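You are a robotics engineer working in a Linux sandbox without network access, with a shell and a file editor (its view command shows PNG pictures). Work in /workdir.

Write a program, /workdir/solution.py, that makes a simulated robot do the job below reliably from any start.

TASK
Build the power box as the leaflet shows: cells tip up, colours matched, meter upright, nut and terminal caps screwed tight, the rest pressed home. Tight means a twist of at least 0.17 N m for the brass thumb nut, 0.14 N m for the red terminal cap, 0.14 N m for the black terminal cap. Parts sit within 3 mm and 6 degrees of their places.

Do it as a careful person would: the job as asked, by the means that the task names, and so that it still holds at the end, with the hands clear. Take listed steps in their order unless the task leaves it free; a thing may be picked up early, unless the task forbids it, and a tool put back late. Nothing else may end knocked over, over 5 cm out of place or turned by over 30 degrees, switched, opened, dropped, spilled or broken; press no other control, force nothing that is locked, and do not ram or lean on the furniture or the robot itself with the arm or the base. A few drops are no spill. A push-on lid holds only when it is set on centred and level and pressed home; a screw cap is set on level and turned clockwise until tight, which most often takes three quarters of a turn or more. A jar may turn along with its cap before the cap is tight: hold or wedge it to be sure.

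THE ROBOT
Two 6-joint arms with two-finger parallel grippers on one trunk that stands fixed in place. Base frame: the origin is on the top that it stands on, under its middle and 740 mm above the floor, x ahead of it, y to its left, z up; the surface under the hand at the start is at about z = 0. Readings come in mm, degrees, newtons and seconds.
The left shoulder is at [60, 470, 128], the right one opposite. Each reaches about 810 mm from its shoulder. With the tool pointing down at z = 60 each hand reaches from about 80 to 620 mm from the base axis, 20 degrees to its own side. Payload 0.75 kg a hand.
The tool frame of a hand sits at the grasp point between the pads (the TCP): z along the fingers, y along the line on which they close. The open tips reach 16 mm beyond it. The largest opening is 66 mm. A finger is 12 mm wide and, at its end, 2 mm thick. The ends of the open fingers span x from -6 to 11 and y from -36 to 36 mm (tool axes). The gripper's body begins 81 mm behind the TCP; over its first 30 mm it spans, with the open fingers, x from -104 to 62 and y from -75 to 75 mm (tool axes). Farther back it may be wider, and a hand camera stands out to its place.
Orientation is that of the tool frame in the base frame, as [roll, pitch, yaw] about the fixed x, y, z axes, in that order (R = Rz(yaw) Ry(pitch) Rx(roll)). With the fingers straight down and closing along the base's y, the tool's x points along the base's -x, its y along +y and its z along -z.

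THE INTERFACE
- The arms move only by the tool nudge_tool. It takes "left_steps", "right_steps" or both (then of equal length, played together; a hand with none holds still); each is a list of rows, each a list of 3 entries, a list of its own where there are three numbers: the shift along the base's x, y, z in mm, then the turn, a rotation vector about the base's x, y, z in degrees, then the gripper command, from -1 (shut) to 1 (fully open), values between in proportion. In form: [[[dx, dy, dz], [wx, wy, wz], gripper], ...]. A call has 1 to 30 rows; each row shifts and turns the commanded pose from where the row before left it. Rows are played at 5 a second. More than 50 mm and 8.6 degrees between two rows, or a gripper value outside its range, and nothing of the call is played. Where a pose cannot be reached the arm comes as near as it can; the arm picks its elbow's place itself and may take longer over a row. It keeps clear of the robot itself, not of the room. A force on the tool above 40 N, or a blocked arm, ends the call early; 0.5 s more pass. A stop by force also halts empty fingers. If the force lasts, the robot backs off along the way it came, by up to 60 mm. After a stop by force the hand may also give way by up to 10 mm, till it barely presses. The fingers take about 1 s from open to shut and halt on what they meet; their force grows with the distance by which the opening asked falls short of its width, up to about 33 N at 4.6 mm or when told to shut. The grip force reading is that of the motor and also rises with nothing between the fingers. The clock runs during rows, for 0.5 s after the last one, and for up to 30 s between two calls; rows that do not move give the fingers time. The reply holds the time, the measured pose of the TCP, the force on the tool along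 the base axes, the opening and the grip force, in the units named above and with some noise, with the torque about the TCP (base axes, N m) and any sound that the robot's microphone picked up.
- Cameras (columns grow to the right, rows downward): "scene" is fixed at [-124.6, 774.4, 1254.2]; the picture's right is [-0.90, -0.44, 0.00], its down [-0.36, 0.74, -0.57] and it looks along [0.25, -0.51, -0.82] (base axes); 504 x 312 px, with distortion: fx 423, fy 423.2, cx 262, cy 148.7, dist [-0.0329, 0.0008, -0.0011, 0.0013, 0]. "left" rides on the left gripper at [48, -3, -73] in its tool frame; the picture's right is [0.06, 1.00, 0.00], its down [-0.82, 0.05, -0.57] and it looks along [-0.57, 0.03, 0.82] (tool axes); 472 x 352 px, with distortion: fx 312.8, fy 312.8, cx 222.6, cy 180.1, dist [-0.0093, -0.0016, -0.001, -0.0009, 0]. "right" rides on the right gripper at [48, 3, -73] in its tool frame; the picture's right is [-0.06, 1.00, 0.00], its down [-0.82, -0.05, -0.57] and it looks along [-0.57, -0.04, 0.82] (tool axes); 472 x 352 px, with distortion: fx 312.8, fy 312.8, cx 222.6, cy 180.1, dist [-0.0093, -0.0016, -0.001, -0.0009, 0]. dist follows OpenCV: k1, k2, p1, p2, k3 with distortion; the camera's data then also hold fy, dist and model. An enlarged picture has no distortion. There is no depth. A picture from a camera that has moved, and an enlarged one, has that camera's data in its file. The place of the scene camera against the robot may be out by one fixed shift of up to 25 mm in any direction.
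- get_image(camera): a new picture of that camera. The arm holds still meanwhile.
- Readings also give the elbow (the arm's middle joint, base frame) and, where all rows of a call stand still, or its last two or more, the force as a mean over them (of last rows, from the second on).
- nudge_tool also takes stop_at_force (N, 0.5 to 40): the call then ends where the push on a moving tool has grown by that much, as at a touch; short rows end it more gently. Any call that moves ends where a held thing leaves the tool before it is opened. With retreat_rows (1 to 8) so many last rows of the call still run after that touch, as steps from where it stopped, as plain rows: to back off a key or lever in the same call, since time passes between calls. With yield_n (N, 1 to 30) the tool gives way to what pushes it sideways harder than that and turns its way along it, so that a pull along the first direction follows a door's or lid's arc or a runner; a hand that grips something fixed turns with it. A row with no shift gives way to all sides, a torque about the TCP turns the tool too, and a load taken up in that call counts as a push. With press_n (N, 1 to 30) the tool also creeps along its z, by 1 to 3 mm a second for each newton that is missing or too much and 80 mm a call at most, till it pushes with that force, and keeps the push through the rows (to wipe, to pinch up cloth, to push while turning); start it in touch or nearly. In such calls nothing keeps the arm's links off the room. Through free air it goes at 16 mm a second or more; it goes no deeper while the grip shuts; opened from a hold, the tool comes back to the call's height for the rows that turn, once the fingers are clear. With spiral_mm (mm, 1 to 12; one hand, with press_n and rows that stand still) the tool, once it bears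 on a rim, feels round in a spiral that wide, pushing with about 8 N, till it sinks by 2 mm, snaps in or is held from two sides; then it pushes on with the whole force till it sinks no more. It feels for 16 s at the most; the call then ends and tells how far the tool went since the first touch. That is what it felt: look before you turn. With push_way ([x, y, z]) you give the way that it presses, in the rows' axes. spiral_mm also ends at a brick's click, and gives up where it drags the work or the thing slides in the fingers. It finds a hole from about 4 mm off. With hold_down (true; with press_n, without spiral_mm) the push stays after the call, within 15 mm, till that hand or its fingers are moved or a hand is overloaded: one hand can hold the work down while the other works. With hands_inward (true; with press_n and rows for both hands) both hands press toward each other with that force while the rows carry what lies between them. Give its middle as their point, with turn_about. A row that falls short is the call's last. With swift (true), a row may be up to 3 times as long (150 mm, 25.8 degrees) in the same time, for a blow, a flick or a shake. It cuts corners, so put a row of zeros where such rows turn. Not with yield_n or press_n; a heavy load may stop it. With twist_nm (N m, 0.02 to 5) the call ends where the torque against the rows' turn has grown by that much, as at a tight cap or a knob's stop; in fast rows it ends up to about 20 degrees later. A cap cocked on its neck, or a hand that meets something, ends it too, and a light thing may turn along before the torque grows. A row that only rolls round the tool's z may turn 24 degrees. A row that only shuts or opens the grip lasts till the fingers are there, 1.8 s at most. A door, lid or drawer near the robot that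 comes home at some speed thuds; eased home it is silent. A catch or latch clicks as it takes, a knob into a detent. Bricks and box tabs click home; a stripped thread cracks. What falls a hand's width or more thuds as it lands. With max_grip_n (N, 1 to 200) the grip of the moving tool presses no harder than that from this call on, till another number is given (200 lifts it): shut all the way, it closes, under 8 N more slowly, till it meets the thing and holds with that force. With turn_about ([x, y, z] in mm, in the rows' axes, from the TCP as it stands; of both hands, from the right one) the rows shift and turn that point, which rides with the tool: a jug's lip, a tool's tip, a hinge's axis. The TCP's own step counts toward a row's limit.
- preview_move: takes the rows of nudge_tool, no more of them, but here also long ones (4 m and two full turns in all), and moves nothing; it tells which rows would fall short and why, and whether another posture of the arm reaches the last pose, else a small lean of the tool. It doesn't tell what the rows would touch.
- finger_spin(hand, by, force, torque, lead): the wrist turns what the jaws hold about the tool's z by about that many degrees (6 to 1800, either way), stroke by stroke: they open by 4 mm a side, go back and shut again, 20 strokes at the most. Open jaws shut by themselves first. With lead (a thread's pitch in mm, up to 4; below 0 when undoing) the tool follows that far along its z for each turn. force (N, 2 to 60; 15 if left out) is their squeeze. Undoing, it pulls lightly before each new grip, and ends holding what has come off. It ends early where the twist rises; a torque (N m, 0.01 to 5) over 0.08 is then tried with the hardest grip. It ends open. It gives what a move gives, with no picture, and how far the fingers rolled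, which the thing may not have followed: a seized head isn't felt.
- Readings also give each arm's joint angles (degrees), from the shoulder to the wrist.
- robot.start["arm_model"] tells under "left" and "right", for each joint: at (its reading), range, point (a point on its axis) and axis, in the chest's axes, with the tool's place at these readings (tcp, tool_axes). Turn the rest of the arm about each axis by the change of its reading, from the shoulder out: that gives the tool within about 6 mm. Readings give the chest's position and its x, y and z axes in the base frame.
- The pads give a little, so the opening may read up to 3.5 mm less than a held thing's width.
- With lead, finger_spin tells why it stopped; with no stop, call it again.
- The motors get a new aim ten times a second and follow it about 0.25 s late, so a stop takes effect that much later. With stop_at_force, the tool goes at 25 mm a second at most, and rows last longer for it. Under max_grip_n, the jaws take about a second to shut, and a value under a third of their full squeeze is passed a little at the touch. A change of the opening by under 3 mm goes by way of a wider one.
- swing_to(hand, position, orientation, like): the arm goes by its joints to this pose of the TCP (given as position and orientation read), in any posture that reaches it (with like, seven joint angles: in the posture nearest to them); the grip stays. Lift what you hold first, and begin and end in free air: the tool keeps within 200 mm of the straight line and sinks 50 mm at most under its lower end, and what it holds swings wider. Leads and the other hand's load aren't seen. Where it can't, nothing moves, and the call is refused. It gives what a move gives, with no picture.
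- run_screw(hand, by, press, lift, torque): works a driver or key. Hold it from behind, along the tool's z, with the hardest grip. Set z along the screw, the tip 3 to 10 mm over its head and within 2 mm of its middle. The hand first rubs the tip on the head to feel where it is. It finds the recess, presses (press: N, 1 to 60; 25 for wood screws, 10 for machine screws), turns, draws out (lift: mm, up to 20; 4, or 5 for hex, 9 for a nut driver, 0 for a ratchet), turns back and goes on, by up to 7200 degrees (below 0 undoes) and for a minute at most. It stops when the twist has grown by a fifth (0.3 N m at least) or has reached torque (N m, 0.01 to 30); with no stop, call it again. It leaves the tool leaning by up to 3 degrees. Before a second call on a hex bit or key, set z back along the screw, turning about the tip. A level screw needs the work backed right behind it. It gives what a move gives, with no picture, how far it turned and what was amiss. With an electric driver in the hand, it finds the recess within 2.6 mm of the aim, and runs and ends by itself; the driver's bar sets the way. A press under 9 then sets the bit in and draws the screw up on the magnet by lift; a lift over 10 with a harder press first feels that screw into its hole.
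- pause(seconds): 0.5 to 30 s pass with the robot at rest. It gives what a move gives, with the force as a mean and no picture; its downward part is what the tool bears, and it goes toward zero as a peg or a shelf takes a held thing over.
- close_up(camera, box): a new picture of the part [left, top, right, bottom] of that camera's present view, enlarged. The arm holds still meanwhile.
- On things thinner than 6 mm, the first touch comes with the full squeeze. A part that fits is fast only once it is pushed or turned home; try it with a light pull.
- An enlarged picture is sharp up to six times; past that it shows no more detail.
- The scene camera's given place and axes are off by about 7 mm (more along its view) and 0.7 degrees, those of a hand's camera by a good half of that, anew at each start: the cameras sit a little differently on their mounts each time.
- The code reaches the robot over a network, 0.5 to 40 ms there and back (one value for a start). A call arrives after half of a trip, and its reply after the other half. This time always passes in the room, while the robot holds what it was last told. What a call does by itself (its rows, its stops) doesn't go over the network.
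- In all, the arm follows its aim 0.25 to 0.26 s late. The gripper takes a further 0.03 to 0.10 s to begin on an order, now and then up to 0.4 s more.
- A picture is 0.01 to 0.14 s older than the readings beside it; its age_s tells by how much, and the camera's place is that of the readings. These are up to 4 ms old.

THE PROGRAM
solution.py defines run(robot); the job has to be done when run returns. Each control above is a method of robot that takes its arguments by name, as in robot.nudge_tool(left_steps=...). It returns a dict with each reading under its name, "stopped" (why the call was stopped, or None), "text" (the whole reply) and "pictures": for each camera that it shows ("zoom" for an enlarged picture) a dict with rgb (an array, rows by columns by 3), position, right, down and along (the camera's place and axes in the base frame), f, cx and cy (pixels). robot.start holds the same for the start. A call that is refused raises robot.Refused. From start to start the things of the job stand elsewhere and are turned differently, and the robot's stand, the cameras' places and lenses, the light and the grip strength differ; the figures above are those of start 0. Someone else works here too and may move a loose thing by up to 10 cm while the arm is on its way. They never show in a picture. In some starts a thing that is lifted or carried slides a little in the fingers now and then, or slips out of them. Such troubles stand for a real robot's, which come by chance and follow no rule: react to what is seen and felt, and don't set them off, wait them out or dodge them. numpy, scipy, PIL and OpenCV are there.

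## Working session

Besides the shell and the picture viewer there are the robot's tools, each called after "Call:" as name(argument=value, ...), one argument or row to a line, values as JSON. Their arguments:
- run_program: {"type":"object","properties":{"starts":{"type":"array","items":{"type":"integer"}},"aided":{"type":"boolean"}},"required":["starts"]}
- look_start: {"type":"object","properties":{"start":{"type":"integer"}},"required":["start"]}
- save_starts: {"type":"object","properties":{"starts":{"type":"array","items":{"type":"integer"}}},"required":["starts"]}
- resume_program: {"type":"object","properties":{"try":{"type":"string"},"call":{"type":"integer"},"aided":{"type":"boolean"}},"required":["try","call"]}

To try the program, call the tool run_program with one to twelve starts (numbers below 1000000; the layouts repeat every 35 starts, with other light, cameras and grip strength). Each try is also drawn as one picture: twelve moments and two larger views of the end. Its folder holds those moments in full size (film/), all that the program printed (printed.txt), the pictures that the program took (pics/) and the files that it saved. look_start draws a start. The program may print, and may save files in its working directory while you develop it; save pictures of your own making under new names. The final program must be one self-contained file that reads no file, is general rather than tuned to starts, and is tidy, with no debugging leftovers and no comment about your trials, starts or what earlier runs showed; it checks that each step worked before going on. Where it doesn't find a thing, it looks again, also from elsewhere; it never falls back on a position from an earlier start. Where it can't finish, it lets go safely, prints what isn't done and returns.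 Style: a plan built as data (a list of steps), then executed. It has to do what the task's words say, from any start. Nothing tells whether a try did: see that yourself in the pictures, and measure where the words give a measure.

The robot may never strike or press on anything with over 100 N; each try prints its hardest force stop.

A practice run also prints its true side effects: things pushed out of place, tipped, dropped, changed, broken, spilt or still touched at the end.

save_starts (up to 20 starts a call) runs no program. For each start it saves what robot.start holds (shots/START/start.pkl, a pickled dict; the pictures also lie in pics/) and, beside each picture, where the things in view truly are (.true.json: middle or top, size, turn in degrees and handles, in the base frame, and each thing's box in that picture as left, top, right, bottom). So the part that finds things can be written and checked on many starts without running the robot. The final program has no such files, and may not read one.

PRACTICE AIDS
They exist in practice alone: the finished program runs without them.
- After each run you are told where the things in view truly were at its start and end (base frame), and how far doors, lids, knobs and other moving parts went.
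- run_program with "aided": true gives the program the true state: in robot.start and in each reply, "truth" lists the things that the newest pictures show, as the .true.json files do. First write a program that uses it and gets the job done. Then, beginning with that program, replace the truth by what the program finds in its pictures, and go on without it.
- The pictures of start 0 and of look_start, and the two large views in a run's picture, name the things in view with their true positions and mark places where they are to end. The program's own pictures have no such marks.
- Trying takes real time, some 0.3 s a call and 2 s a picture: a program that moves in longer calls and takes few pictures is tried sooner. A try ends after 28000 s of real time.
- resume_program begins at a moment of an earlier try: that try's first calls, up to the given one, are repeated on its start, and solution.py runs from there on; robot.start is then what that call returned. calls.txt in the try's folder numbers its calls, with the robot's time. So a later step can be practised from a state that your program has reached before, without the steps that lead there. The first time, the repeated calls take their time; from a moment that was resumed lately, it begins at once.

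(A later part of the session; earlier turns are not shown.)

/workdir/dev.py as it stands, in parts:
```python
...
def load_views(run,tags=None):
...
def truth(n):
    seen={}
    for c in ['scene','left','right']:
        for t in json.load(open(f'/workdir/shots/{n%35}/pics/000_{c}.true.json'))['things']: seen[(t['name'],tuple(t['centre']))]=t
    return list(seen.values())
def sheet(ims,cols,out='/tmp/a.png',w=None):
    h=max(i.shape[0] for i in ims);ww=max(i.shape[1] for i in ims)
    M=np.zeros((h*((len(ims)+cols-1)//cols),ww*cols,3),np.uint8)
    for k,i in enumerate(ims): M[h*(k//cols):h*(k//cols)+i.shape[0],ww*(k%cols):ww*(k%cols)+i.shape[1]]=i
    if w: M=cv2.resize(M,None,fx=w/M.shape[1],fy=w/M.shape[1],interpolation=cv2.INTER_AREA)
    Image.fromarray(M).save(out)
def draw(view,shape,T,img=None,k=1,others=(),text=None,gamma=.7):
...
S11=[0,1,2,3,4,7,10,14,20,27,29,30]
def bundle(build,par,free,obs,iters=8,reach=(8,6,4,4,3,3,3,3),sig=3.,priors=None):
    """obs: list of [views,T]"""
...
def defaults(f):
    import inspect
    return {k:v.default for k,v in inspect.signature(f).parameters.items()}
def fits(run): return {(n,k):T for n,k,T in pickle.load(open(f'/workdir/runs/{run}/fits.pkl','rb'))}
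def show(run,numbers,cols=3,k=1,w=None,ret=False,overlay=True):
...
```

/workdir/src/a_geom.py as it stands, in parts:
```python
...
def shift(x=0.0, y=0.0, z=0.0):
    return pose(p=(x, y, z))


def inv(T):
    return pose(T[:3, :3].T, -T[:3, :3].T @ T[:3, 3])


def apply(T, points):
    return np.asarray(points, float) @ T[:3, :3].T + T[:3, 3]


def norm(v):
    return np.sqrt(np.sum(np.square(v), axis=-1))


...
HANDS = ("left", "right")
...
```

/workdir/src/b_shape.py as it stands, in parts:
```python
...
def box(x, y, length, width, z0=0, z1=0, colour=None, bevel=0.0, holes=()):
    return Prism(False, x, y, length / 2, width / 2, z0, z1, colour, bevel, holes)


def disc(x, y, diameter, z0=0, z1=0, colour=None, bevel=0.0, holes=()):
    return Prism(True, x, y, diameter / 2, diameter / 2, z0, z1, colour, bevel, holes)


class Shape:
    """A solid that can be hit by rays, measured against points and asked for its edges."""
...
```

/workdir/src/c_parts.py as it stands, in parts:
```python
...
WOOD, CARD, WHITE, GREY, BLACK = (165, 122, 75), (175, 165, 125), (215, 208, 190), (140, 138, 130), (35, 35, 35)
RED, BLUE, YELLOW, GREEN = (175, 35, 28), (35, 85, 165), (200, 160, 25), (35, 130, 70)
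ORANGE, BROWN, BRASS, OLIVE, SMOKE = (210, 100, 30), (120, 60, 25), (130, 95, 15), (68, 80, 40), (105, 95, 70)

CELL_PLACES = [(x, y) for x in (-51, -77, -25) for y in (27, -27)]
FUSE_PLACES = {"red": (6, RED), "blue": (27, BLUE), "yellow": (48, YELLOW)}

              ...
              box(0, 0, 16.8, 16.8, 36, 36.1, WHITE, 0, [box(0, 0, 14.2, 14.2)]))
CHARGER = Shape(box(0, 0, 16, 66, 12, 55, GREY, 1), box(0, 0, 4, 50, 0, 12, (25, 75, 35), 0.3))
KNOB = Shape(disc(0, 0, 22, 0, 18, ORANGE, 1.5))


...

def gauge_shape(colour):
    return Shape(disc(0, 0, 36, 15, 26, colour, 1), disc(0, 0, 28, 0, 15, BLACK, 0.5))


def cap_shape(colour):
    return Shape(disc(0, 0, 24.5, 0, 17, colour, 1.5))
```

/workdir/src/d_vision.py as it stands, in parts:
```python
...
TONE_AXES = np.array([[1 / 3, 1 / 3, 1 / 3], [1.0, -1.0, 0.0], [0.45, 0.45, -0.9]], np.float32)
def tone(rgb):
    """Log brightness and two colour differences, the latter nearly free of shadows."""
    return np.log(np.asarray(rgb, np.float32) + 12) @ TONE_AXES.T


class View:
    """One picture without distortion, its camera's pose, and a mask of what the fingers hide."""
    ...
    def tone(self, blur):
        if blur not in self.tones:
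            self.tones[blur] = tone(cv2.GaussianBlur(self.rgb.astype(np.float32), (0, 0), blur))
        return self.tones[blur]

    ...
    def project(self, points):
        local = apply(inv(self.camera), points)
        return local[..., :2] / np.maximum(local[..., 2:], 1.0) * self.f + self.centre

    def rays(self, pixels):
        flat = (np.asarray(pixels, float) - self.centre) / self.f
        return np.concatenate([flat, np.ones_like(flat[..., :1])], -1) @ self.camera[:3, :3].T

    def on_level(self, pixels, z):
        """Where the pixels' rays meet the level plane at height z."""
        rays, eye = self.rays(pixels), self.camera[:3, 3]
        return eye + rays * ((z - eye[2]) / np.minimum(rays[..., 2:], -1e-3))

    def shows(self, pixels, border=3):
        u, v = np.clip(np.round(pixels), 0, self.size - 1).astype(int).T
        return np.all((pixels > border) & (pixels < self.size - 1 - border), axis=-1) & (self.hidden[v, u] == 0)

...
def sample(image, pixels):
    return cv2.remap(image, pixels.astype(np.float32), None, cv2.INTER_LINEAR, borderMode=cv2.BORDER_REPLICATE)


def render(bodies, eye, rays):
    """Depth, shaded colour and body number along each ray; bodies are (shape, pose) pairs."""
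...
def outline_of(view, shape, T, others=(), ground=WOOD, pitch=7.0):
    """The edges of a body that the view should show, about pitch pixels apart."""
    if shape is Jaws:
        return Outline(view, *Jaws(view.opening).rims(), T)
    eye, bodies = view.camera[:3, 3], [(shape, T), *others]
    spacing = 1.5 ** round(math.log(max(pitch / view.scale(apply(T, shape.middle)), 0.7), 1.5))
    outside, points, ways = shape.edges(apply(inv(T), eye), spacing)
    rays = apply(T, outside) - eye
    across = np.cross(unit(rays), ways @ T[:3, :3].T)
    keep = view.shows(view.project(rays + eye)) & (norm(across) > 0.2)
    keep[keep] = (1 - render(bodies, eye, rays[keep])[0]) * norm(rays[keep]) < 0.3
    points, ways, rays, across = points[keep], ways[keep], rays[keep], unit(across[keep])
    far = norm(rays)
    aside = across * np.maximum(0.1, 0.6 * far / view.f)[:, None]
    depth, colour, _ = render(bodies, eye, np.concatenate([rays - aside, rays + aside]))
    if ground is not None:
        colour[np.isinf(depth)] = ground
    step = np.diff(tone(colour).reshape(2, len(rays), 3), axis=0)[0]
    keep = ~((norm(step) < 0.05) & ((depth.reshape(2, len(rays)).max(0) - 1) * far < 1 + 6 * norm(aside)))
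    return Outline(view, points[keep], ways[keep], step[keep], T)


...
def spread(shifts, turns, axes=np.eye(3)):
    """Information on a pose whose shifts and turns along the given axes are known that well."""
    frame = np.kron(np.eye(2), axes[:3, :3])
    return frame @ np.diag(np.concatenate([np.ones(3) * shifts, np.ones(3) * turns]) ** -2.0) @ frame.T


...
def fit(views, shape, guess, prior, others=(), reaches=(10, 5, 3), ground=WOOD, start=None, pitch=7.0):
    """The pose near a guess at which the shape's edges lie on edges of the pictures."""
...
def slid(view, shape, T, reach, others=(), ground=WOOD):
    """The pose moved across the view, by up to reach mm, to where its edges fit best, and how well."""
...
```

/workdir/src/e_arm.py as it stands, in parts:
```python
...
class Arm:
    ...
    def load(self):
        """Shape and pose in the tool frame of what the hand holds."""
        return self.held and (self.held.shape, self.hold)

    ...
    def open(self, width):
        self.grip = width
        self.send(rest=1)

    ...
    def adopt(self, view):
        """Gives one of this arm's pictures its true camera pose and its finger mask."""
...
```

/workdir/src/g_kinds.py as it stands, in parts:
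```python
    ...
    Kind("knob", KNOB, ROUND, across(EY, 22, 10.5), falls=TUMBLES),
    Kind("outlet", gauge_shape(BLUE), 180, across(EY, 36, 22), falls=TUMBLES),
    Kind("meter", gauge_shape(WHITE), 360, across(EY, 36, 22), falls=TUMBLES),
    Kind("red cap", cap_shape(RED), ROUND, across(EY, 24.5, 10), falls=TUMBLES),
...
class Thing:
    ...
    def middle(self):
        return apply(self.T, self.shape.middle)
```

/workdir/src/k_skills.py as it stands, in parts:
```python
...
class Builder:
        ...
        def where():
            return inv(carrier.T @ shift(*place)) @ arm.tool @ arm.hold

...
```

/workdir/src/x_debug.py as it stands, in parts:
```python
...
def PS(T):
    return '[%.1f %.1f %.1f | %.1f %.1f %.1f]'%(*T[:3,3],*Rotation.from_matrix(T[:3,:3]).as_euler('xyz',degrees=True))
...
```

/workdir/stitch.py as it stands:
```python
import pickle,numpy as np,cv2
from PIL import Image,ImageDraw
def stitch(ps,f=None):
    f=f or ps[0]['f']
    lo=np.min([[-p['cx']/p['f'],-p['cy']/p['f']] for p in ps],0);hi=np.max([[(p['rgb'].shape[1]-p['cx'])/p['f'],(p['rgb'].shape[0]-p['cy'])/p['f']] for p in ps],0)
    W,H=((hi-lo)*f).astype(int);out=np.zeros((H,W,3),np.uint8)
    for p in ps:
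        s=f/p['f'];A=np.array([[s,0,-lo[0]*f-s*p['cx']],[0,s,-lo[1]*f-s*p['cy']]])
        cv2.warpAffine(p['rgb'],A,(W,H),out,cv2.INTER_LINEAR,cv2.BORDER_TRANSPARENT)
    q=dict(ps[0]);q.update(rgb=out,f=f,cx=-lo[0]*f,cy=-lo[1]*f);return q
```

```bash
cd /workdir && cat > /tmp/t.py <<'E'
from dev import *
ims=show('014_start4',[28,29,30],ret=True,overlay=False)+show('014_start10',[28],ret=True)+show('014_start0',[43,44,30],ret=True,overlay=False)+show('014_start3',[71,61],ret=True,overlay=False)
sheet(ims,3)
E
./py /tmp/t.py
```

```text
(no output)
```

View /tmp/a.png

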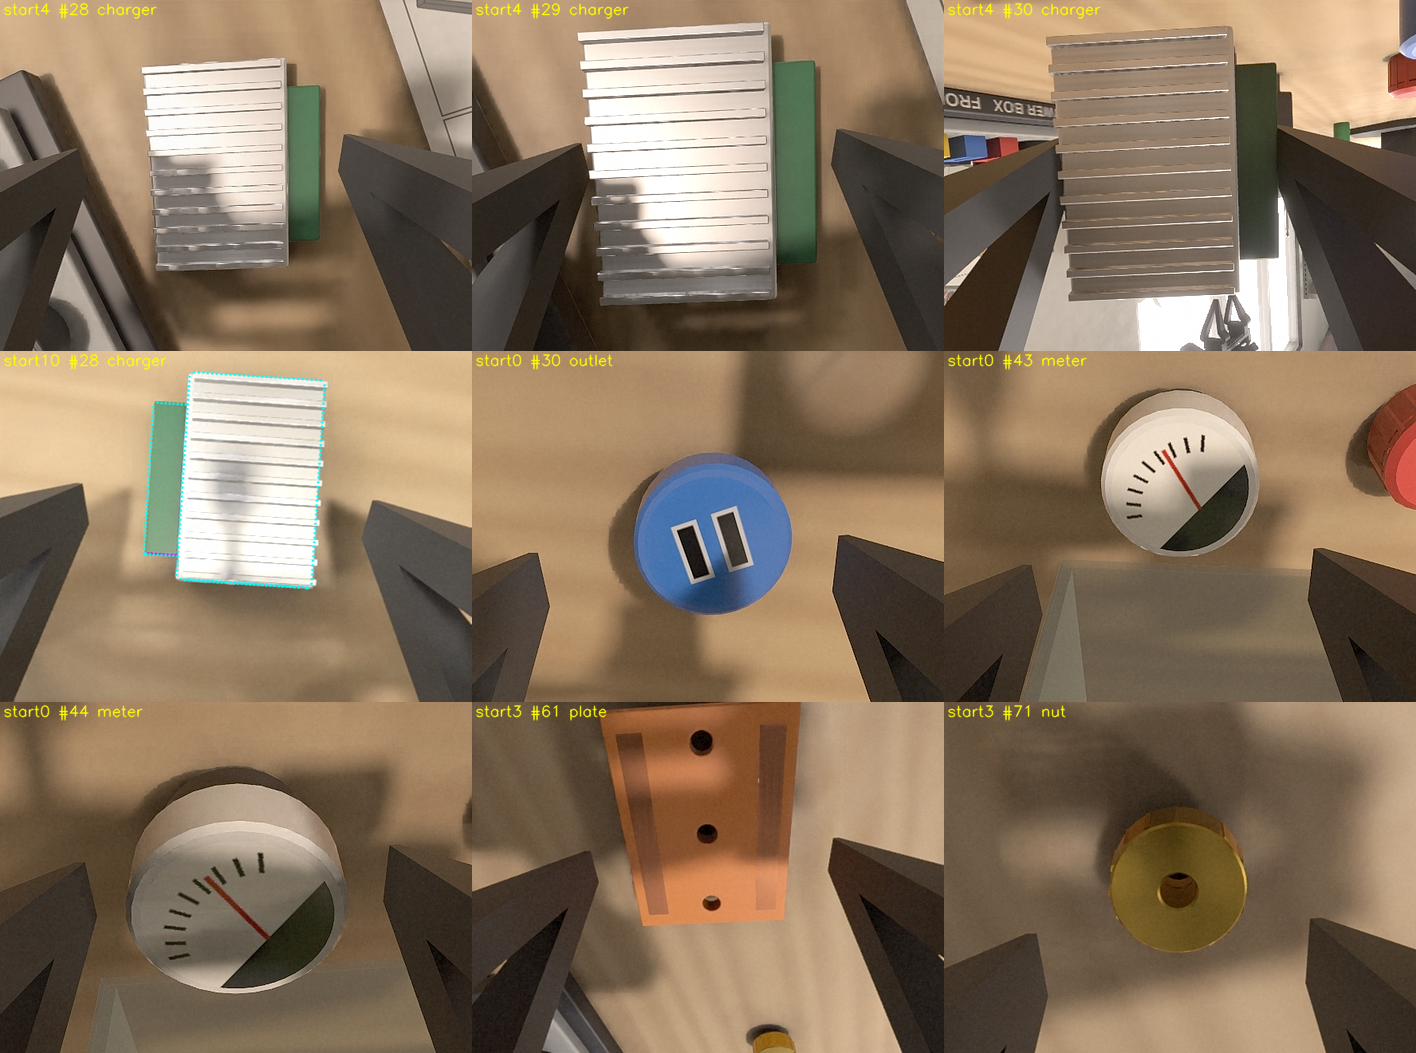

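```bash
cd /workdir && cat >> dev.py <<'E'
def flat(v,T,z,half=20,k=10,gridstep=5):
    g=np.arange(-half*k,half*k)/k;X,Y=np.meshgrid(g,-g)
    im=sample((255*(v.rgb/255.)**.7).astype(np.uint8),v.project(apply(T,np.dstack([X,Y,X*0+z]))))
    for a in range(0,2*half*k,gridstep*k):
        for b in range(0,2*half*k,gridstep*k): cv2.circle(im,(a,b),2 if a==b==half*k else 1,(255,0,255),-1)
    return im
E
python3 - <<'E'
import re
p='/workdir/src/d_vision.py';s=open(p).read()
s=s.replace("""    keep = ~((norm(step) < 0.05) & ((depth.reshape(2, len(rays)).max(0) - 1) * far < 1 + 6 * norm(aside)))
""","""    solid = (depth.reshape(2, len(rays)) - 1) * far < 1 + 6 * norm(aside)
    keep = solid.any(0) & ~((norm(step) < 0.05) & solid.all(0))
""")
open(p,'w').write(s)
E
cat > /tmp/t.py <<'E'
from dev import *
def g(D=36,z0=15,bv=1.5,d=28,face=32.5,col=WHITE): return Shape(disc(0,0,D,z0,26,col,bv),disc(0,0,d,0,z0,BLACK,.5),disc(0,0,face,26,26.1,None))
ims=[]
for name,col,L in(('meter',WHITE,[(0,[43,44]),(5,[37,38]),(6,[38,39])]),('outlet',BLUE,[(0,[30,31])])):
    obs=[]
    for s,ns in L:
        F=fits(f'014_start{s}')
        for v in load_views(f'014_start{s}',lambda d,n:n in ns): obs.append([[v],F[v.number,name]])
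    p=bundle(g,{**defaults(g),'col':col},['z0','bv','face'],obs,reach=(14,12,10,8,6,4,4,3),priors=spread(5,(1,1,.1)))
    ims+=[flat(obs[i][0][0],obs[i][1],26) for i in (1,)]+[draw(obs[1][0][0],g(**p),obs[1][1])]
sheet(ims,2)
E
./py /tmp/t.py
```

```text
score 0.46 z0=13.6 bv=0.3 face=35.6
score 0.86 z0=15.5 bv=-0.4 face=36.2
```

View /tmp/a.png

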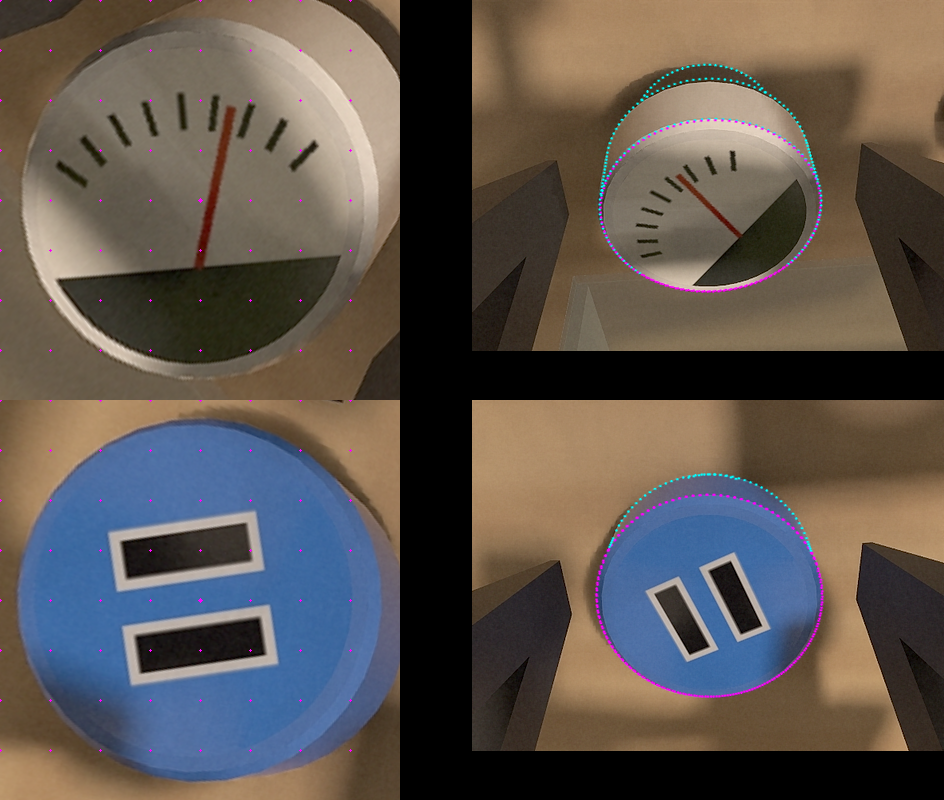

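```bash
cd /workdir && cat > /tmp/t.py <<'E'
from dev import *
def m(z0=14,bv=1.2,face=32,ch=7,zt=26): return Shape(disc(0,0,36,z0,zt,WHITE,bv),disc(0,0,28,0,z0,WHITE,.5),disc(0,0,face,zt,zt+.1,BLACK,0,[box(0,15-ch,40,30)]),box(0,1,1,16,zt,zt+.1,RED)._replace(z1=zt-.1,z0=zt-.2))
def o(z0=14,bv=1.2,y=4.7,L=15,W=6,l=12.8,w=4,zt=26): return Shape(disc(0,0,36,z0,zt,BLUE,bv),disc(0,0,28,0,z0,BLUE,.5),*[b for s in(1,-1) for b in(box(0,y*s,L,W,zt,zt+.1,WHITE),box(0,y*s,l,w,zt+.1,zt+.2,BLACK))])
ims=[]
for name,g,L,free in(('meter',m,[(0,[43,44]),(5,[37,38]),(6,[38,39])],['z0','bv','face','ch']),('outlet',o,[(0,[30,31])],['z0','bv','y','L','W','l','w'])):
    obs=[]
    for s,ns in L:
        F=fits(f'014_start{s}')
        for v in load_views(f'014_start{s}',lambda d,n:n in ns): obs.append([[v],F[v.number,name]])
    p=bundle(g,defaults(g),[],obs,reach=(20,14,12,10,8,6,4,4,3),priors=spread(5,(1,1,10)))
    p=bundle(g,defaults(g),free,obs,reach=(8,6,4,4,3),priors=spread(5,(1,1,10)))
    ims+=[draw(obs[1][0][0],g(**p),obs[1][1])];print([PS(x[1]) for x in obs])
L=pickle.load(open('runs/008_start1/log.pkl','rb'));print(type(L),len(L),[ (l.get('tag') if isinstance(l,dict) else l[0]) for l in L][:80])
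sheet(ims,2)
E
./py /tmp/t.py; ls runs/008_start1/pics | wc -l
```

```text
score 0.43 
score 0.48 z0=12.8 bv=1.3 face=31.7 ch=6.5
['[299.4 -345.1 -0.8 | -2.3 1.8 139.5]', '[298.8 -345.4 -1.0 | -1.2 1.5 139.2]', '[98.5 -124.3 -1.9 | -2.9 -0.2 11.0]', '[98.8 -124.5 -2.0 | -2.9 -0.1 11.1]', '[243.7 75.1 -0.3 | -1.3 -0.6 -75.6]', '[244.3 75.6 0.1 | -0.6 -0.4 -75.6]']
score 0.76 
score 0.82 z0=13.5 bv=1.1 y=4.7 L=14.6 W=5.9 l=12.6 w=3.8
['[494.0 -417.0 -1.1 | -0.3 0.2 -158.2]', '[494.1 -416.9 -1.1 | -0.5 -0.9 -158.2]']
<class 'list'> 43 ['base', 'base', 'base', 'base', 'base', 'base', 'cell', 'cell', 'cell', 'bfuse', 'bfuse', 'bfuse', 'relay', 'relay', 'relay', 'charger', 'charger', 'charger', 'rfuse', 'rfuse', 'rfuse', 'tray', 'tray', 'tray', 'plate', 'plate', 'nut', 'nut', 'meter', 'meter', 'outlet', 'outlet', 'bcap', 'bcap', 'rcap', 'rcap', 'knob', 'knob', 'hood', 'hood', 'hood', 'hood', 'hood']
262
```

```bash
cd /workdir && cat > /tmp/t.py <<'E'
from dev import *
L=pickle.load(open('runs/008_start1/log.pkl','rb'))
print({k:type(v) for k,v in L[21].items()})
E
./py /tmp/t.py; grep -n "def \|log.pkl" calib.py | head -20
```

```text
9:def draw(view,shape,T,img=None,k=1):
16:def bundle(build,par,free,obs,iters=8,reach=(8,6,4,4,3,3,3,3),sig=3.,priors=None):
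52:def base(dl=192,dw=102,h1=12,h2=20,cx=-52,cp=26,cy=22,co=26,ci=20,ch=36,rd=6,rh=96,fx=26,fp=22,fy=-24,fa=12,fb=32,fia=6,fib=25,fh=32,qx=29,qp=17,qy=24,qa=26,qi=18,qh=30,gx=80,gy=0,ga=14,gb=60,gia=7,gib=52,gh=32,bv=1,sb=.2,L=210,W=122,rp=26):
59:def defaults(f):
62:def sheet(ims,cols,out='/tmp/a.png',w=None):
68:def hood(L=200,W=110,H=108,th=4,hx=75,hy=28,hd=29.5,kx=35,kd=6,kh=120,tx=-70,ty=28,td=21,tz=111,sd=6,sz=123,ba=12,bb=80,bz=122,pb=10,bv=2):
72:def scene_views(run):
79:def cell(b0=55,b1=62.5,h=64,td=8,bv=.8,d=18):
81:def fuse(c,z=12,a=3,b=24,bv=1):
83:def relay(z=12,a=16,bv=1.5,o=17,i=14.5):
85:def charger(z=12,a=4,b=50,bv=1,t=16):
87:def plate(hd=7.5,hp=30,sy=22,sl=70,sw=9,bv=.3):
89:def nut(z=5,d=25,hd=7,bd=14):
91:def gauge(c,z=14,bd=28,bv=1):
93:def cap(c,d=24,h=18,bv=1.5):
97:    def __init__(s,opening=66,xa=5,xb=-5,z=16,y0=0,t=2,ox=.33,oy=.5,ix=.3,iy=.1):
106:    def rims(s): return s.P,s.W,np.tile([1.,.2,.3],(len(s.P),1))
107:    def edges(s,*a): return s.P,s.P,s.WTraceback (most recent call last):
  File "/tmp/t.py", line 3, in <module>
    print({k:type(v) for k,v in L[21].items()})
                                ^^^^^^^^^^^
AttributeError: 'tuple' object has no attribute 'items'
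```

```bash
cd /workdir && cat > /tmp/t.py <<'E'
from dev import *
L=pickle.load(open('runs/008_start1/log.pkl','rb'))
print([list(x)[:4] if isinstance(x,dict) else type(x) for x in L[21]])
def pic(l): return [x for x in l if isinstance(x,dict) and 'rgb' in x][-1]
sheet([draw(View(pic(L[i])),None,None,text=L[i][0]) for i in (16,17,21,22,25,27,29,31,33,35,36,37)],4,w=1600)
E
./py /tmp/t.py
```

```text
[<class 'str'>, <class 'str'>, ['stopped', 'text', 't', 'left_position'], <class 'list'>]Traceback (most recent call last):
  File "/tmp/t.py", line 5, in <module>
    sheet([draw(View(pic(L[i])),None,None,text=L[i][0]) for i in (16,17,21,22,25,27,29,31,33,35,36,37)],4,w=1600)
                     ~~~^^^^^^
  File "/tmp/t.py", line 4, in pic
    def pic(l): return [x for x in l if isinstance(x,dict) and 'rgb' in x][-1]
                       ~~~~~~~~~~~~~~~~~~~~~~~~~~~~~~~~~~~~~~~~~~~~~~~~~~~^^^^
IndexError: list index out of range
```

View /tmp/a.png

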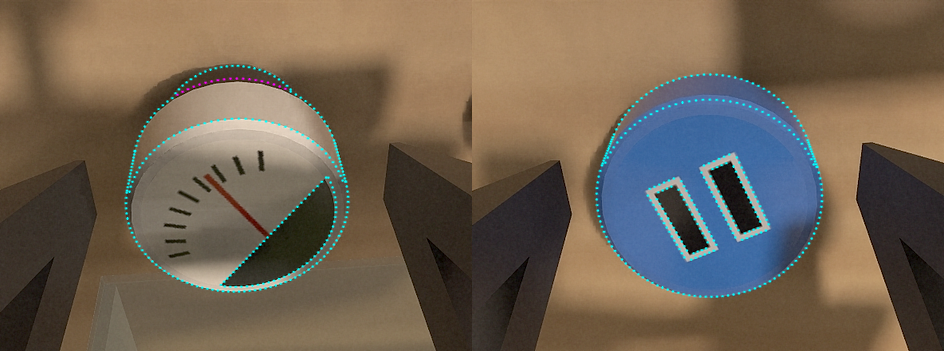

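```bash
cd /workdir && cat > /tmp/t.py <<'E'
from dev import *
L=pickle.load(open('runs/008_start1/log.pkl','rb'))
def pic(l): return l[3][-1]
print(len(L[21][3]))
sheet([draw(View(pic(L[i])),None,None,text=L[i][0]) for i in (16,17,21,22,25,27,29,31,33,35,36,37)],4,w=1600)
E
./py /tmp/t.py
```

```text
5
```

View /tmp/a.png

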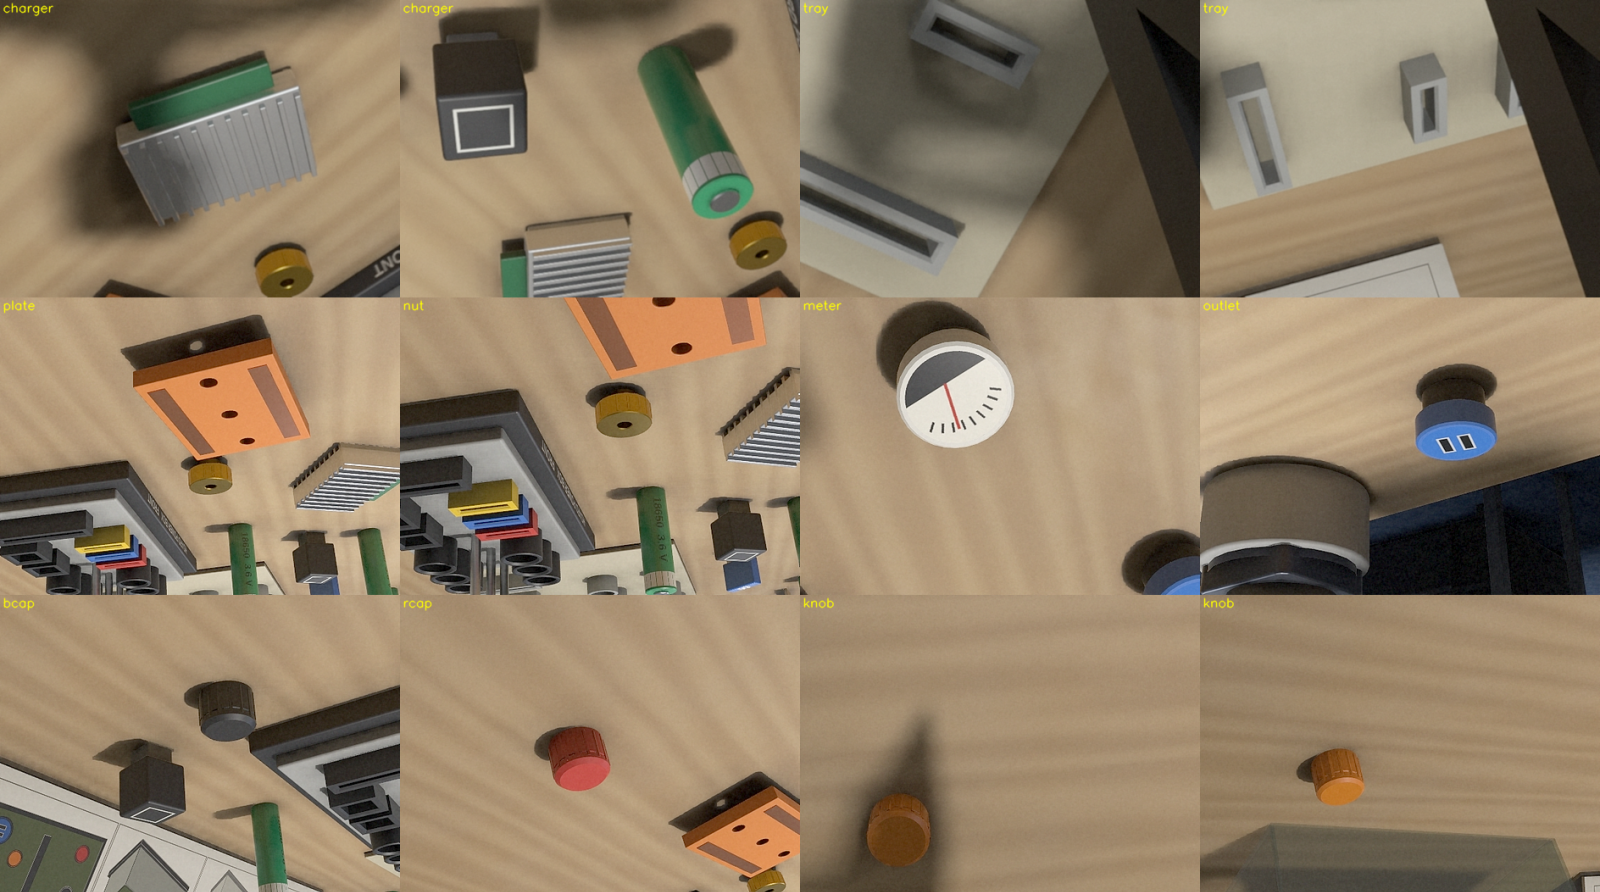

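```bash
cd /workdir && python3 - <<'E'
p='/workdir/src/c_parts.py';s=open(p).read()
a=s.index('def gauge_shape');b=s.index('def cap_shape')
s=s[:a]+s[b:]
s=s.replace('''KNOB = Shape(disc(0, 0, 22, 0, 18, ORANGE, 1.5))
''','''KNOB = Shape(disc(0, 0, 22, 0, 18, AMBER, 1.5))
METER = Shape(disc(0, 0, 36, 13.5, 26, WHITE, 1.2), disc(0, 0, 28, 0, 13.5, None, 0.5),
              disc(0, 0, 31.8, 26, 26.1, BLACK, 0, [box(0, 8.5, 40, 30)]))
OUTLET = Shape(disc(0, 0, 36, 13.5, 26, BLUE, 1.2), disc(0, 0, 28, 0, 13.5, None, 0.5),
               *[box(0, y, 14.6, 5.9, 26, 26.1, WHITE) for y in (-4.7, 4.7)],
               *[box(0, y, 12.6, 3.8, 26.1, 26.2, BLACK) for y in (-4.7, 4.7)])
''').replace('disc(0, 0, 24.5, 0, 17, colour, 1.5)','disc(0, 0, 24, 0, 20, colour, 2)').replace('''
CELL_PLACES =''','''AMBER, BOARD = (200, 95, 15), (35, 90, 50)

CELL_PLACES =''').replace('(25, 75, 35), 0.3','BOARD, 0.3')
open(p,'w').write(s)
p='/workdir/src/g_kinds.py';s=open(p).read()
s=s.replace('gauge_shape(BLUE)','OUTLET').replace('gauge_shape(WHITE)','METER')
open(p,'w').write(s)
E
cat >> dev.py <<'E'
exec(open('/workdir/src/x_truth.py').read())
S14=[0,1,3,4,5,6,8,9,10,11]
def scene_data(run):
    """calibrated full views of the untouched table, and the true things"""
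    s=int(run.split('start')[1])
    if run.startswith('011'):
        V=[v for v in load_views(run,['survey','finger']) if v.f<400];E=dict(zip(HANDS,pickle.load(open('cal11.pkl','rb'))[s][0]))
    else:
        A=load_views(run);E={v.hand:v.errors for v in A if np.abs(v.errors).max()>0};V=[v for v in A[:28] if v.f<400 and v.hand in E]
    for v in V: v.arm.errors=E[v.hand].copy();v.arm.adopt(v)
    return V,[t for t in map(thing_from_truth,truth(s)) if t]
RUNS=[f'011_start{s}' for s in S11]
E
cat plot.py | head -30; cat > /tmp/t.py <<'E'
from dev import *
D={}
for run in RUNS:
    V,T=scene_data(run);bodies=[(t.shape,t.T) for t in T]
    W={}
    for h in HANDS:
        px=np.concatenate([v.tone(1.2)[::4,::4][v.hidden[::4,::4]==0] for v in V if v.hand==h]);m=px[(px[:,1]>.15)&(px[:,2]>.3)]
        c=np.median(m,0);m=m[norm(m[:,1:]-c[1:])<.1];W[h]=np.r_[np.percentile(m[:,0],70),np.median(m[:,1:],0)]
    print(run,len(V),*[(np.exp(np.linalg.solve(TONE_AXES,W[h]))-12).round() for h in HANDS],W['left'],W['right'])
    for v in V:
        gain=np.array(WOOD)/(np.exp(np.linalg.solve(TONE_AXES,W[v.hand]))-12)
        g=np.stack(np.meshgrid(np.arange(472),np.arange(351)),-1).reshape(-1,2)
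        d,c,o=render(bodies,v.camera[:3,3],v.rays(g));t=tone(v.rgb*gain)
        key=np.where(np.isnan(c[:,0]),0,np.round(np.nan_to_num(c[:,0]/c.sum(1)*1000+c[:,1]/c.sum(1)*37))).reshape(351,472).astype(np.float32)+o.reshape(351,472)*1000
        ok=(cv2.erode(key,np.ones((4,4)))==cv2.dilate(key,np.ones((4,4))))&(v.hidden==0)&(key>0)
        for k in np.unique(key[ok]):
            if k%1000: D.setdefault((T[int(k//1000)].kind.name,int(k%1000)),[]).append(t[ok&(key==k)])
pickle.dump(D,open('/tmp/col.pkl','wb'))
for k,x in sorted(D.items()):
    x=np.concatenate(x);print(k,len(x),np.percentile(x,[10,50,90],axis=0).T.round(2).tolist(),(np.exp(np.linalg.solve(TONE_AXES,np.median(x,0)))-12).round())
print(tone(WOOD))
E
./py /tmp/t.py
```

```text
import numpy as np,cv2
from PIL import Image
COL=[(0,0,0),(220,0,0),(0,140,0),(0,0,220),(200,120,0),(160,0,160),(0,150,150)]
def panel(series,title='',w=400,h=200,dots=True):
    im=np.full((h,w,3),255,np.uint8)
    series=[(np.arange(len(s)),np.asarray(s)) if not isinstance(s,tuple) else (np.asarray(s[0]),np.asarray(s[1])) for s in series]
    X=np.concatenate([s[0] for s in series]);Y=np.concatenate([s[1] for s in series])
    x0,x1,y0,y1=X.min(),X.max()+1e-9,Y.min(),Y.max()+1e-9
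    P=lambda x,y:np.c_[35+(x-x0)/(x1-x0)*(w-42),h-14-(y-y0)/(y1-y0)*(h-28)].astype(int)
    if y0<0<y1: a=P(np.array([x0,x1]),np.zeros(2));cv2.line(im,tuple(map(int,a[0])),tuple(map(int,a[1])),(200,200,200))
    for i,(x,y) in enumerate(series):
        p=P(x,y);cv2.polylines(im,[p.astype(np.int32)],False,COL[i%7],1,cv2.LINE_AA)
        if dots:
            for q in p: cv2.circle(im,(int(q[0]),int(q[1])),1,COL[i%7],-1)
    t=lambda s,x,y:cv2.putText(im,s,(x,y),0,.33,(0,0,0),1,cv2.LINE_AA)
    t(title,60,10);t('%.3g'%y1,0,16);t('%.3g'%y0,0,h-14);t('%.3g'%x0,30,h-2);t('%.3g'%x1,w-35,h-2)
    return im
def grid(ps,cols,out='/tmp/a.png'):
    while len(ps)%cols: ps=ps+[np.full_like(ps[0],255)]
    Image.fromarray(np.vstack([np.hstack(ps[i:i+cols]) for i in range(0,len(ps),cols)])).save(out)
011_start0 10 [207. 161. 108.] [178. 133.  86.] [5.11 0.24 0.44] [4.94 0.27 0.47]
011_start1 10 [150. 123.  89.] [163. 133.  97.] [4.87 0.18 0.35] [4.94 0.19 0.34]
011_start2 10 [139. 109.  73.] [132.  99.  63.] [4.75 0.21 0.41] [4.67 0.26 0.47]
011_start3 10 [154. 127.  94.] [142. 110.  79.] [4.9  0.18 0.32] [4.78 0.23 0.37]
011_start4 10 [213. 161. 109.] [189. 142.  96.] [5.12 0.26 0.44] [5.01 0.27 0.44]
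011_start7 10 [157. 130.  92.] [182. 152. 105.] [4.91 0.18 0.35] [5.04 0.17 0.38]
011_start10 10 [187. 149. 104.] [160. 125.  87.] [5.04 0.21 0.39] [4.89 0.23 0.39]
011_start14 10 [141. 111.  76.] [127.  97.  67.] [4.77 0.22 0.4 ] [4.67 0.24 0.4 ]
011_start20 10 [176. 142.  99.] [150. 117.  81.] [4.99 0.2  0.38] [4.82 0.23 0.4 ]
011_start27 10 [150. 120.  86.] [122.  99.  71.] [4.85 0.2  0.36] [4.67 0.19 0.35]
011_start29 10 [189. 150.  99.] [192. 132.  80.] [5.04 0.22 0.44] [4.94 0.35 0.56]
011_start30 10 [164. 125.  83.] [174. 138.  94.] [4.88 0.25 0.44] [4.97 0.22 0.41]
('base', 134) 10069 [[3.45, 4.43, 4.84], [-0.47, -0.21, 0.08], [-0.76, -0.38, 0.1]] [54. 69. 99.]
('base', 346) 167567 [[3.24, 4.02, 4.63], [0.07, 0.11, 0.22], [0.14, 0.19, 0.36]] [51. 45. 37.]
('base', 356) 203251 [[4.05, 4.81, 5.01], [0.08, 0.1, 0.12], [0.18, 0.21, 0.23]] [127. 114.  93.]
('base', 535) 8657 [[3.61, 4.62, 5.09], [0.14, 0.26, 0.4], [0.4, 0.96, 1.58]] [152. 115.  38.]
('base', 741) 9940 [[3.3, 4.36, 4.79], [0.28, 0.92, 1.48], [0.26, 0.59, 0.82]] [142.  50.  39.]
('blue fuse', 134) 3665 [[4.01, 4.56, 5.3], [-0.16, 0.03, 0.23], [-0.36, -0.06, 0.32]] [82. 80. 88.]
('cell', 169) 31941 [[3.89, 4.27, 4.83], [-0.47, -0.16, 0.24], [0.26, 0.42, 0.54]] [65. 78. 40.]
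('cell', 363) 946 [[4.3, 4.78, 5.04], [-0.54, 0.12, 0.27], [0.24, 0.35, 0.52]] [132. 116.  80.]
('charger', 219) 2493 [[4.11, 4.57, 4.83], [-0.45, -0.15, 0.26], [0.22, 0.26, 0.48]] [ 87. 103.  68.]
('charger', 356) 45335 [[4.51, 5.05, 5.52], [0.06, 0.1, 0.2], [0.14, 0.2, 0.37]] [166. 148. 123.]
('hood', 346) 24148 [[3.39, 4.0, 4.57], [0.02, 0.08, 0.13], [0.15, 0.2, 0.4]] [50. 45. 35.]
('hood', 377) 294891 [[3.89, 4.42, 4.68], [-0.0, 0.02, 0.08], [0.38, 0.43, 0.5]] [87. 84. 48.]
('hood', 402) 146085 [[4.14, 4.37, 4.64], [0.1, 0.15, 0.19], [0.25, 0.32, 0.41]] [84. 71. 50.]
('hood', 556) 502 [[3.81, 4.4, 4.9], [0.05, 0.26, 0.96], [0.2, 0.6, 1.03]] [103.  77.  40.]
('hood', 741) 3211 [[3.96, 4.44, 4.83], [0.03, 0.67, 1.13], [0.43, 0.59, 0.83]] [136.  63.  43.]
('knob', 656) 1327 [[3.9, 4.58, 4.85], [0.47, 0.64, 0.7], [0.69, 1.04, 1.36]] [185.  92.  33.]
('meter', 346) 472 [[3.56, 5.28, 5.74], [0.07, 0.11, 0.19], [0.16, 0.23, 0.29]] [215. 190. 154.]
('meter', 363) 5579 [[4.63, 5.26, 5.56], [0.08, 0.12, 0.25], [0.18, 0.25, 0.43]] [212. 186. 148.]
('nut', 556) 7105 [[3.77, 4.39, 5.4], [0.11, 0.33, 0.48], [0.44, 0.98, 1.29]] [125.  87.  27.]
('outlet', 134) 4094 [[4.1, 4.68, 5.09], [-0.4, -0.09, 0.2], [-0.56, -0.25, 0.25]] [ 81.  90. 117.]
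('outlet', 346) 34 [[4.86, 5.11, 5.27], [-0.06, 0.01, 0.03], [-0.15, -0.07, -0.02]] [151. 149. 162.]
('plate', 596) 9257 [[4.17, 4.88, 5.34], [0.12, 0.56, 0.66], [0.31, 0.78, 0.94]] [220. 120.  62.]
('plate', 629) 57747 [[4.38, 4.8, 4.95], [0.5, 0.6, 0.69], [0.68, 0.82, 1.1]] [209. 110.  54.]
('red fuse', 741) 5063 [[4.05, 4.65, 5.26], [0.12, 0.46, 1.06], [0.2, 0.49, 0.78]] [146.  88.  61.]
('relay', 346) 17210 [[3.5, 3.88, 4.7], [0.09, 0.19, 0.28], [0.18, 0.3, 0.48]] [47. 37. 26.]
('yellow fuse', 535) 3663 [[4.01, 4.83, 5.28], [0.12, 0.26, 0.38], [0.41, 0.9, 1.38]] [188. 141.  53.]
[4.85 0.28 0.51]
```

```bash
cd /workdir && cat > /tmp/t.py <<'E'
from dev import *
for run in RUNS[:6]+[f'014_start{s}' for s in S14[:5]]:
    V,T=scene_data(run);bodies=[(t.shape,t.T) for t in T];out=[]
    for v in V:
        d=[]
        for t in T:
            if not v.shows(v.project(apply(t.T,t.shape.corners))).all() or t.kind.name in('hood',): continue
            S,sc=slid(v,t.shape,t.T,25,[b for b in bodies if b[1] is not t.T])
            if sc>.3: d.append(v.on_level(v.project(apply(S,t.shape.middle)),t.middle[2])-t.middle)
        out.append(v.hand[0]+(str(np.median(d,0)[:2].round().astype(int)) if d else '-'))
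    print(run,*out)
E
./py /tmp/t.py
```

```text
011_start0 l[ 1 -4] l[ 3 -4] l[ 2 -4] l[ 2 -5] l- r[ 2 -4] r[ 3 -4] r[ 2 -3] r[ 2 -3] r[ 1 -3]
011_start1 l[8 0] l[8 1] l[9 0] l[9 1] l[8 0] r- r[ 9 -1] r[8 0] r[8 0] r[10  1]
011_start2 l- l[ 3 -2] l[ 1 -2] l[ 2 -2] l[ 3 -2] r- r[ 1 -3] r[ 2 -2] r[ 2 -1] r[ 3 -6]
011_start3 l[-3  2] l[-2  3] l[-1  2] l[-2  3] l[-2  3] r- r[-3  3] r[-1  3] r[-2  5] r[-2  3]
011_start4 l[-3  7] l[-2  5] l[-4  5] l[-1  3] l[-1  4] r- r[1 5] r[-1  5] r[-2  5] r[-2  3]
011_start7 l- l[0 4] l[0 2] l[-1  2] l[0 3] r- r[-1  1] r[-1  0] r[-1 -2] r[-2  2]
014_start0 r[ 2 -3] r[ 2 -3] r[ 3 -5] r[ 2 -4] r[ 2 -3] r[ 1 -3] r[ 2 -5] r[ 3 -4] r[ 1 -2]
014_start1 l[7 3] r- r[9 1] r[9 1] r[9 0] r[10  1] r[10  0] r[9 1] r[10  2] r- l[10  0] l[10  1] l[9 0] l[9 1] l[10  2] l[9 2] l[10  0] l[8 0]
014_start3 l[-2  2] r- r[-1  4] r[-2  4] r[-1  5] r[-1  2] r[0 5] r[-1  3] r[0 3] r- l[-1  4] l[-1  4] l[-1  3] l[0 3] l[0 3] l[-2  3] l[-1  3] l[-3  1]
014_start4 l- r- r[-3  2] r[-2  2] r[4 2] r[-2  3] r[-1  5] r[0 4] r[3 7] r- l[-2  4] l[-2  3] l[-1  3] l[-3  3] l[-1  4] l[-1  5] l[1 3] l[-3  7]
014_start5 r- r[7 0] r[ 7 -3] r[ 6 -2] r[ 8 -1] r[ 7 -3] r[ 7 -3] r[ 7 -2] r-
```

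```bash
cd /workdir && python3 - <<'E'
p='/workdir/dev.py';s=open(p).read()
s=s.replace("""    return V,[t for t in map(thing_from_truth,truth(s)) if t]
""","""    T=[t for t in map(thing_from_truth,truth(s)) if t];b=T[0]
    d=[v.on_level(v.project(apply(S,b.shape.middle)),b.middle[2])-b.middle for v in V for S,sc in [slid(v,b.shape,b.T,14)] if sc>.35]
    f=fit(V,b.shape,shift(*np.median(d,0))@b.T,spread((5,5,.1),(.1,.1,.1)),reaches=(4,3));d=f.T[:3,3]-b.T[:3,3]
    for t in T: t.T=shift(*d)@t.T
    return V,T
""")
open(p,'w').write(s)
E
cat > /tmp/t.py <<'E'
from dev import *
D={}
for run in RUNS:
    V,T=scene_data(run);bodies=[(t.shape,t.T) for t in T]
    W={}
    for h in HANDS:
        px=np.concatenate([v.tone(1.2)[::4,::4][v.hidden[::4,::4]==0] for v in V if v.hand==h]);m=px[(px[:,1]>.15)&(px[:,2]>.3)]
        c=np.median(m,0);m=m[norm(m[:,1:]-c[1:])<.1];W[h]=np.r_[np.percentile(m[:,0],70),np.median(m[:,1:],0)]
    for v in V:
        gain=np.array((165,132,92))/(np.exp(np.linalg.solve(TONE_AXES,W[v.hand]))-12)
        g=np.stack(np.meshgrid(np.arange(472),np.arange(351)),-1).reshape(-1,2)
        d,c,o=render(bodies,v.camera[:3,3],v.rays(g));t=tone(v.rgb*gain)
        key=np.where(np.isnan(c[:,0]),0,np.round(np.nan_to_num(c[:,0]/c.sum(1)*1000+c[:,1]/c.sum(1)*37))).reshape(351,472).astype(np.float32)+o.reshape(351,472)*1000
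        ok=(cv2.erode(key,np.ones((4,4)))==cv2.dilate(key,np.ones((4,4))))&(v.hidden==0)
        P=v.on_level(g,0).reshape(351,472,3);w=ok&(key<0)&(P[...,0]>120)&(P[...,0]<400)&(np.abs(P[...,1]+100)<150)
        D.setdefault(('wood',0),[]).append(t[w][::5]);ok&=key>0
        for k in np.unique(key[ok]):
            if k%1000: D.setdefault((T[int(k//1000)].kind.name,int(k%1000)),[]).append(t[ok&(key==k)])
D={k:np.concatenate(x) for k,x in D.items()}
pickle.dump(D,open('/tmp/col.pkl','wb'))
ims=[]
for k,x in sorted(D.items()):
    if len(x)<300 or k[0]=='base' and k[1] not in(346,356): continue
    print(k,(np.exp(np.linalg.solve(TONE_AXES,np.median(x,0)))-12).round(),end='; ')
    im=np.full((170,340,3),255,np.uint8)
    for y,grey in((D['wood',0],1),(x,0)):
        y=y[np.random.permutation(len(y))[:2500]];col=np.clip(np.exp(y@np.linalg.inv(TONE_AXES).T)-12,0,230)*(1-grey)+grey*np.array([255,190,255])
        u=np.clip((y[:,1]+1.1)*60,0,169).astype(int);w=np.clip(169-(y[:,2]+1)*60,0,169).astype(int);b=np.clip((y[:,0]-2.8)*52,0,169).astype(int)+170
        im[w,u]=col;im[w,b]=col
    im[0]=im[:,0]=0;im[:,170]=200;im[109]=im[:,66]=220;cv2.putText(im,str(k),(3,12),0,.4,(0,0,0));ims.append(im)
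sheet(ims,4)
E
./py /tmp/t.py
```

```text
('base', 346) [44. 41. 38.]; ('base', 356) [133. 129. 119.]; ('blue fuse', 134) [ 79.  87. 118.]; ('cell', 169) [56. 81. 46.]; ('cell', 363) [147. 136. 108.]; ('charger', 219) [ 81. 109.  80.]; ('charger', 356) [171. 166. 156.]; ('hood', 346) [44. 42. 39.]; ('hood', 377) [87. 91. 59.]; ('hood', 402) [83. 76. 61.]; ('hood', 556) [101.  74.  26.]; ('hood', 741) [163.  63.  53.]; ('knob', 656) [200. 107.  44.]; ('meter', 346) [65. 61. 56.]; ('meter', 363) [223. 213. 193.]; ('nut', 556) [124.  93.  29.]; ('outlet', 134) [ 74.  99. 158.]; ('plate', 596) [235. 141.  84.]; ('plate', 629) [212. 121.  67.]; ('red fuse', 741) [164.  80.  68.]; ('relay', 346) [43. 36. 29.]; ('wood', 0) [163. 131.  92.]; ('yellow fuse', 535) [191. 154.  55.]; 
```

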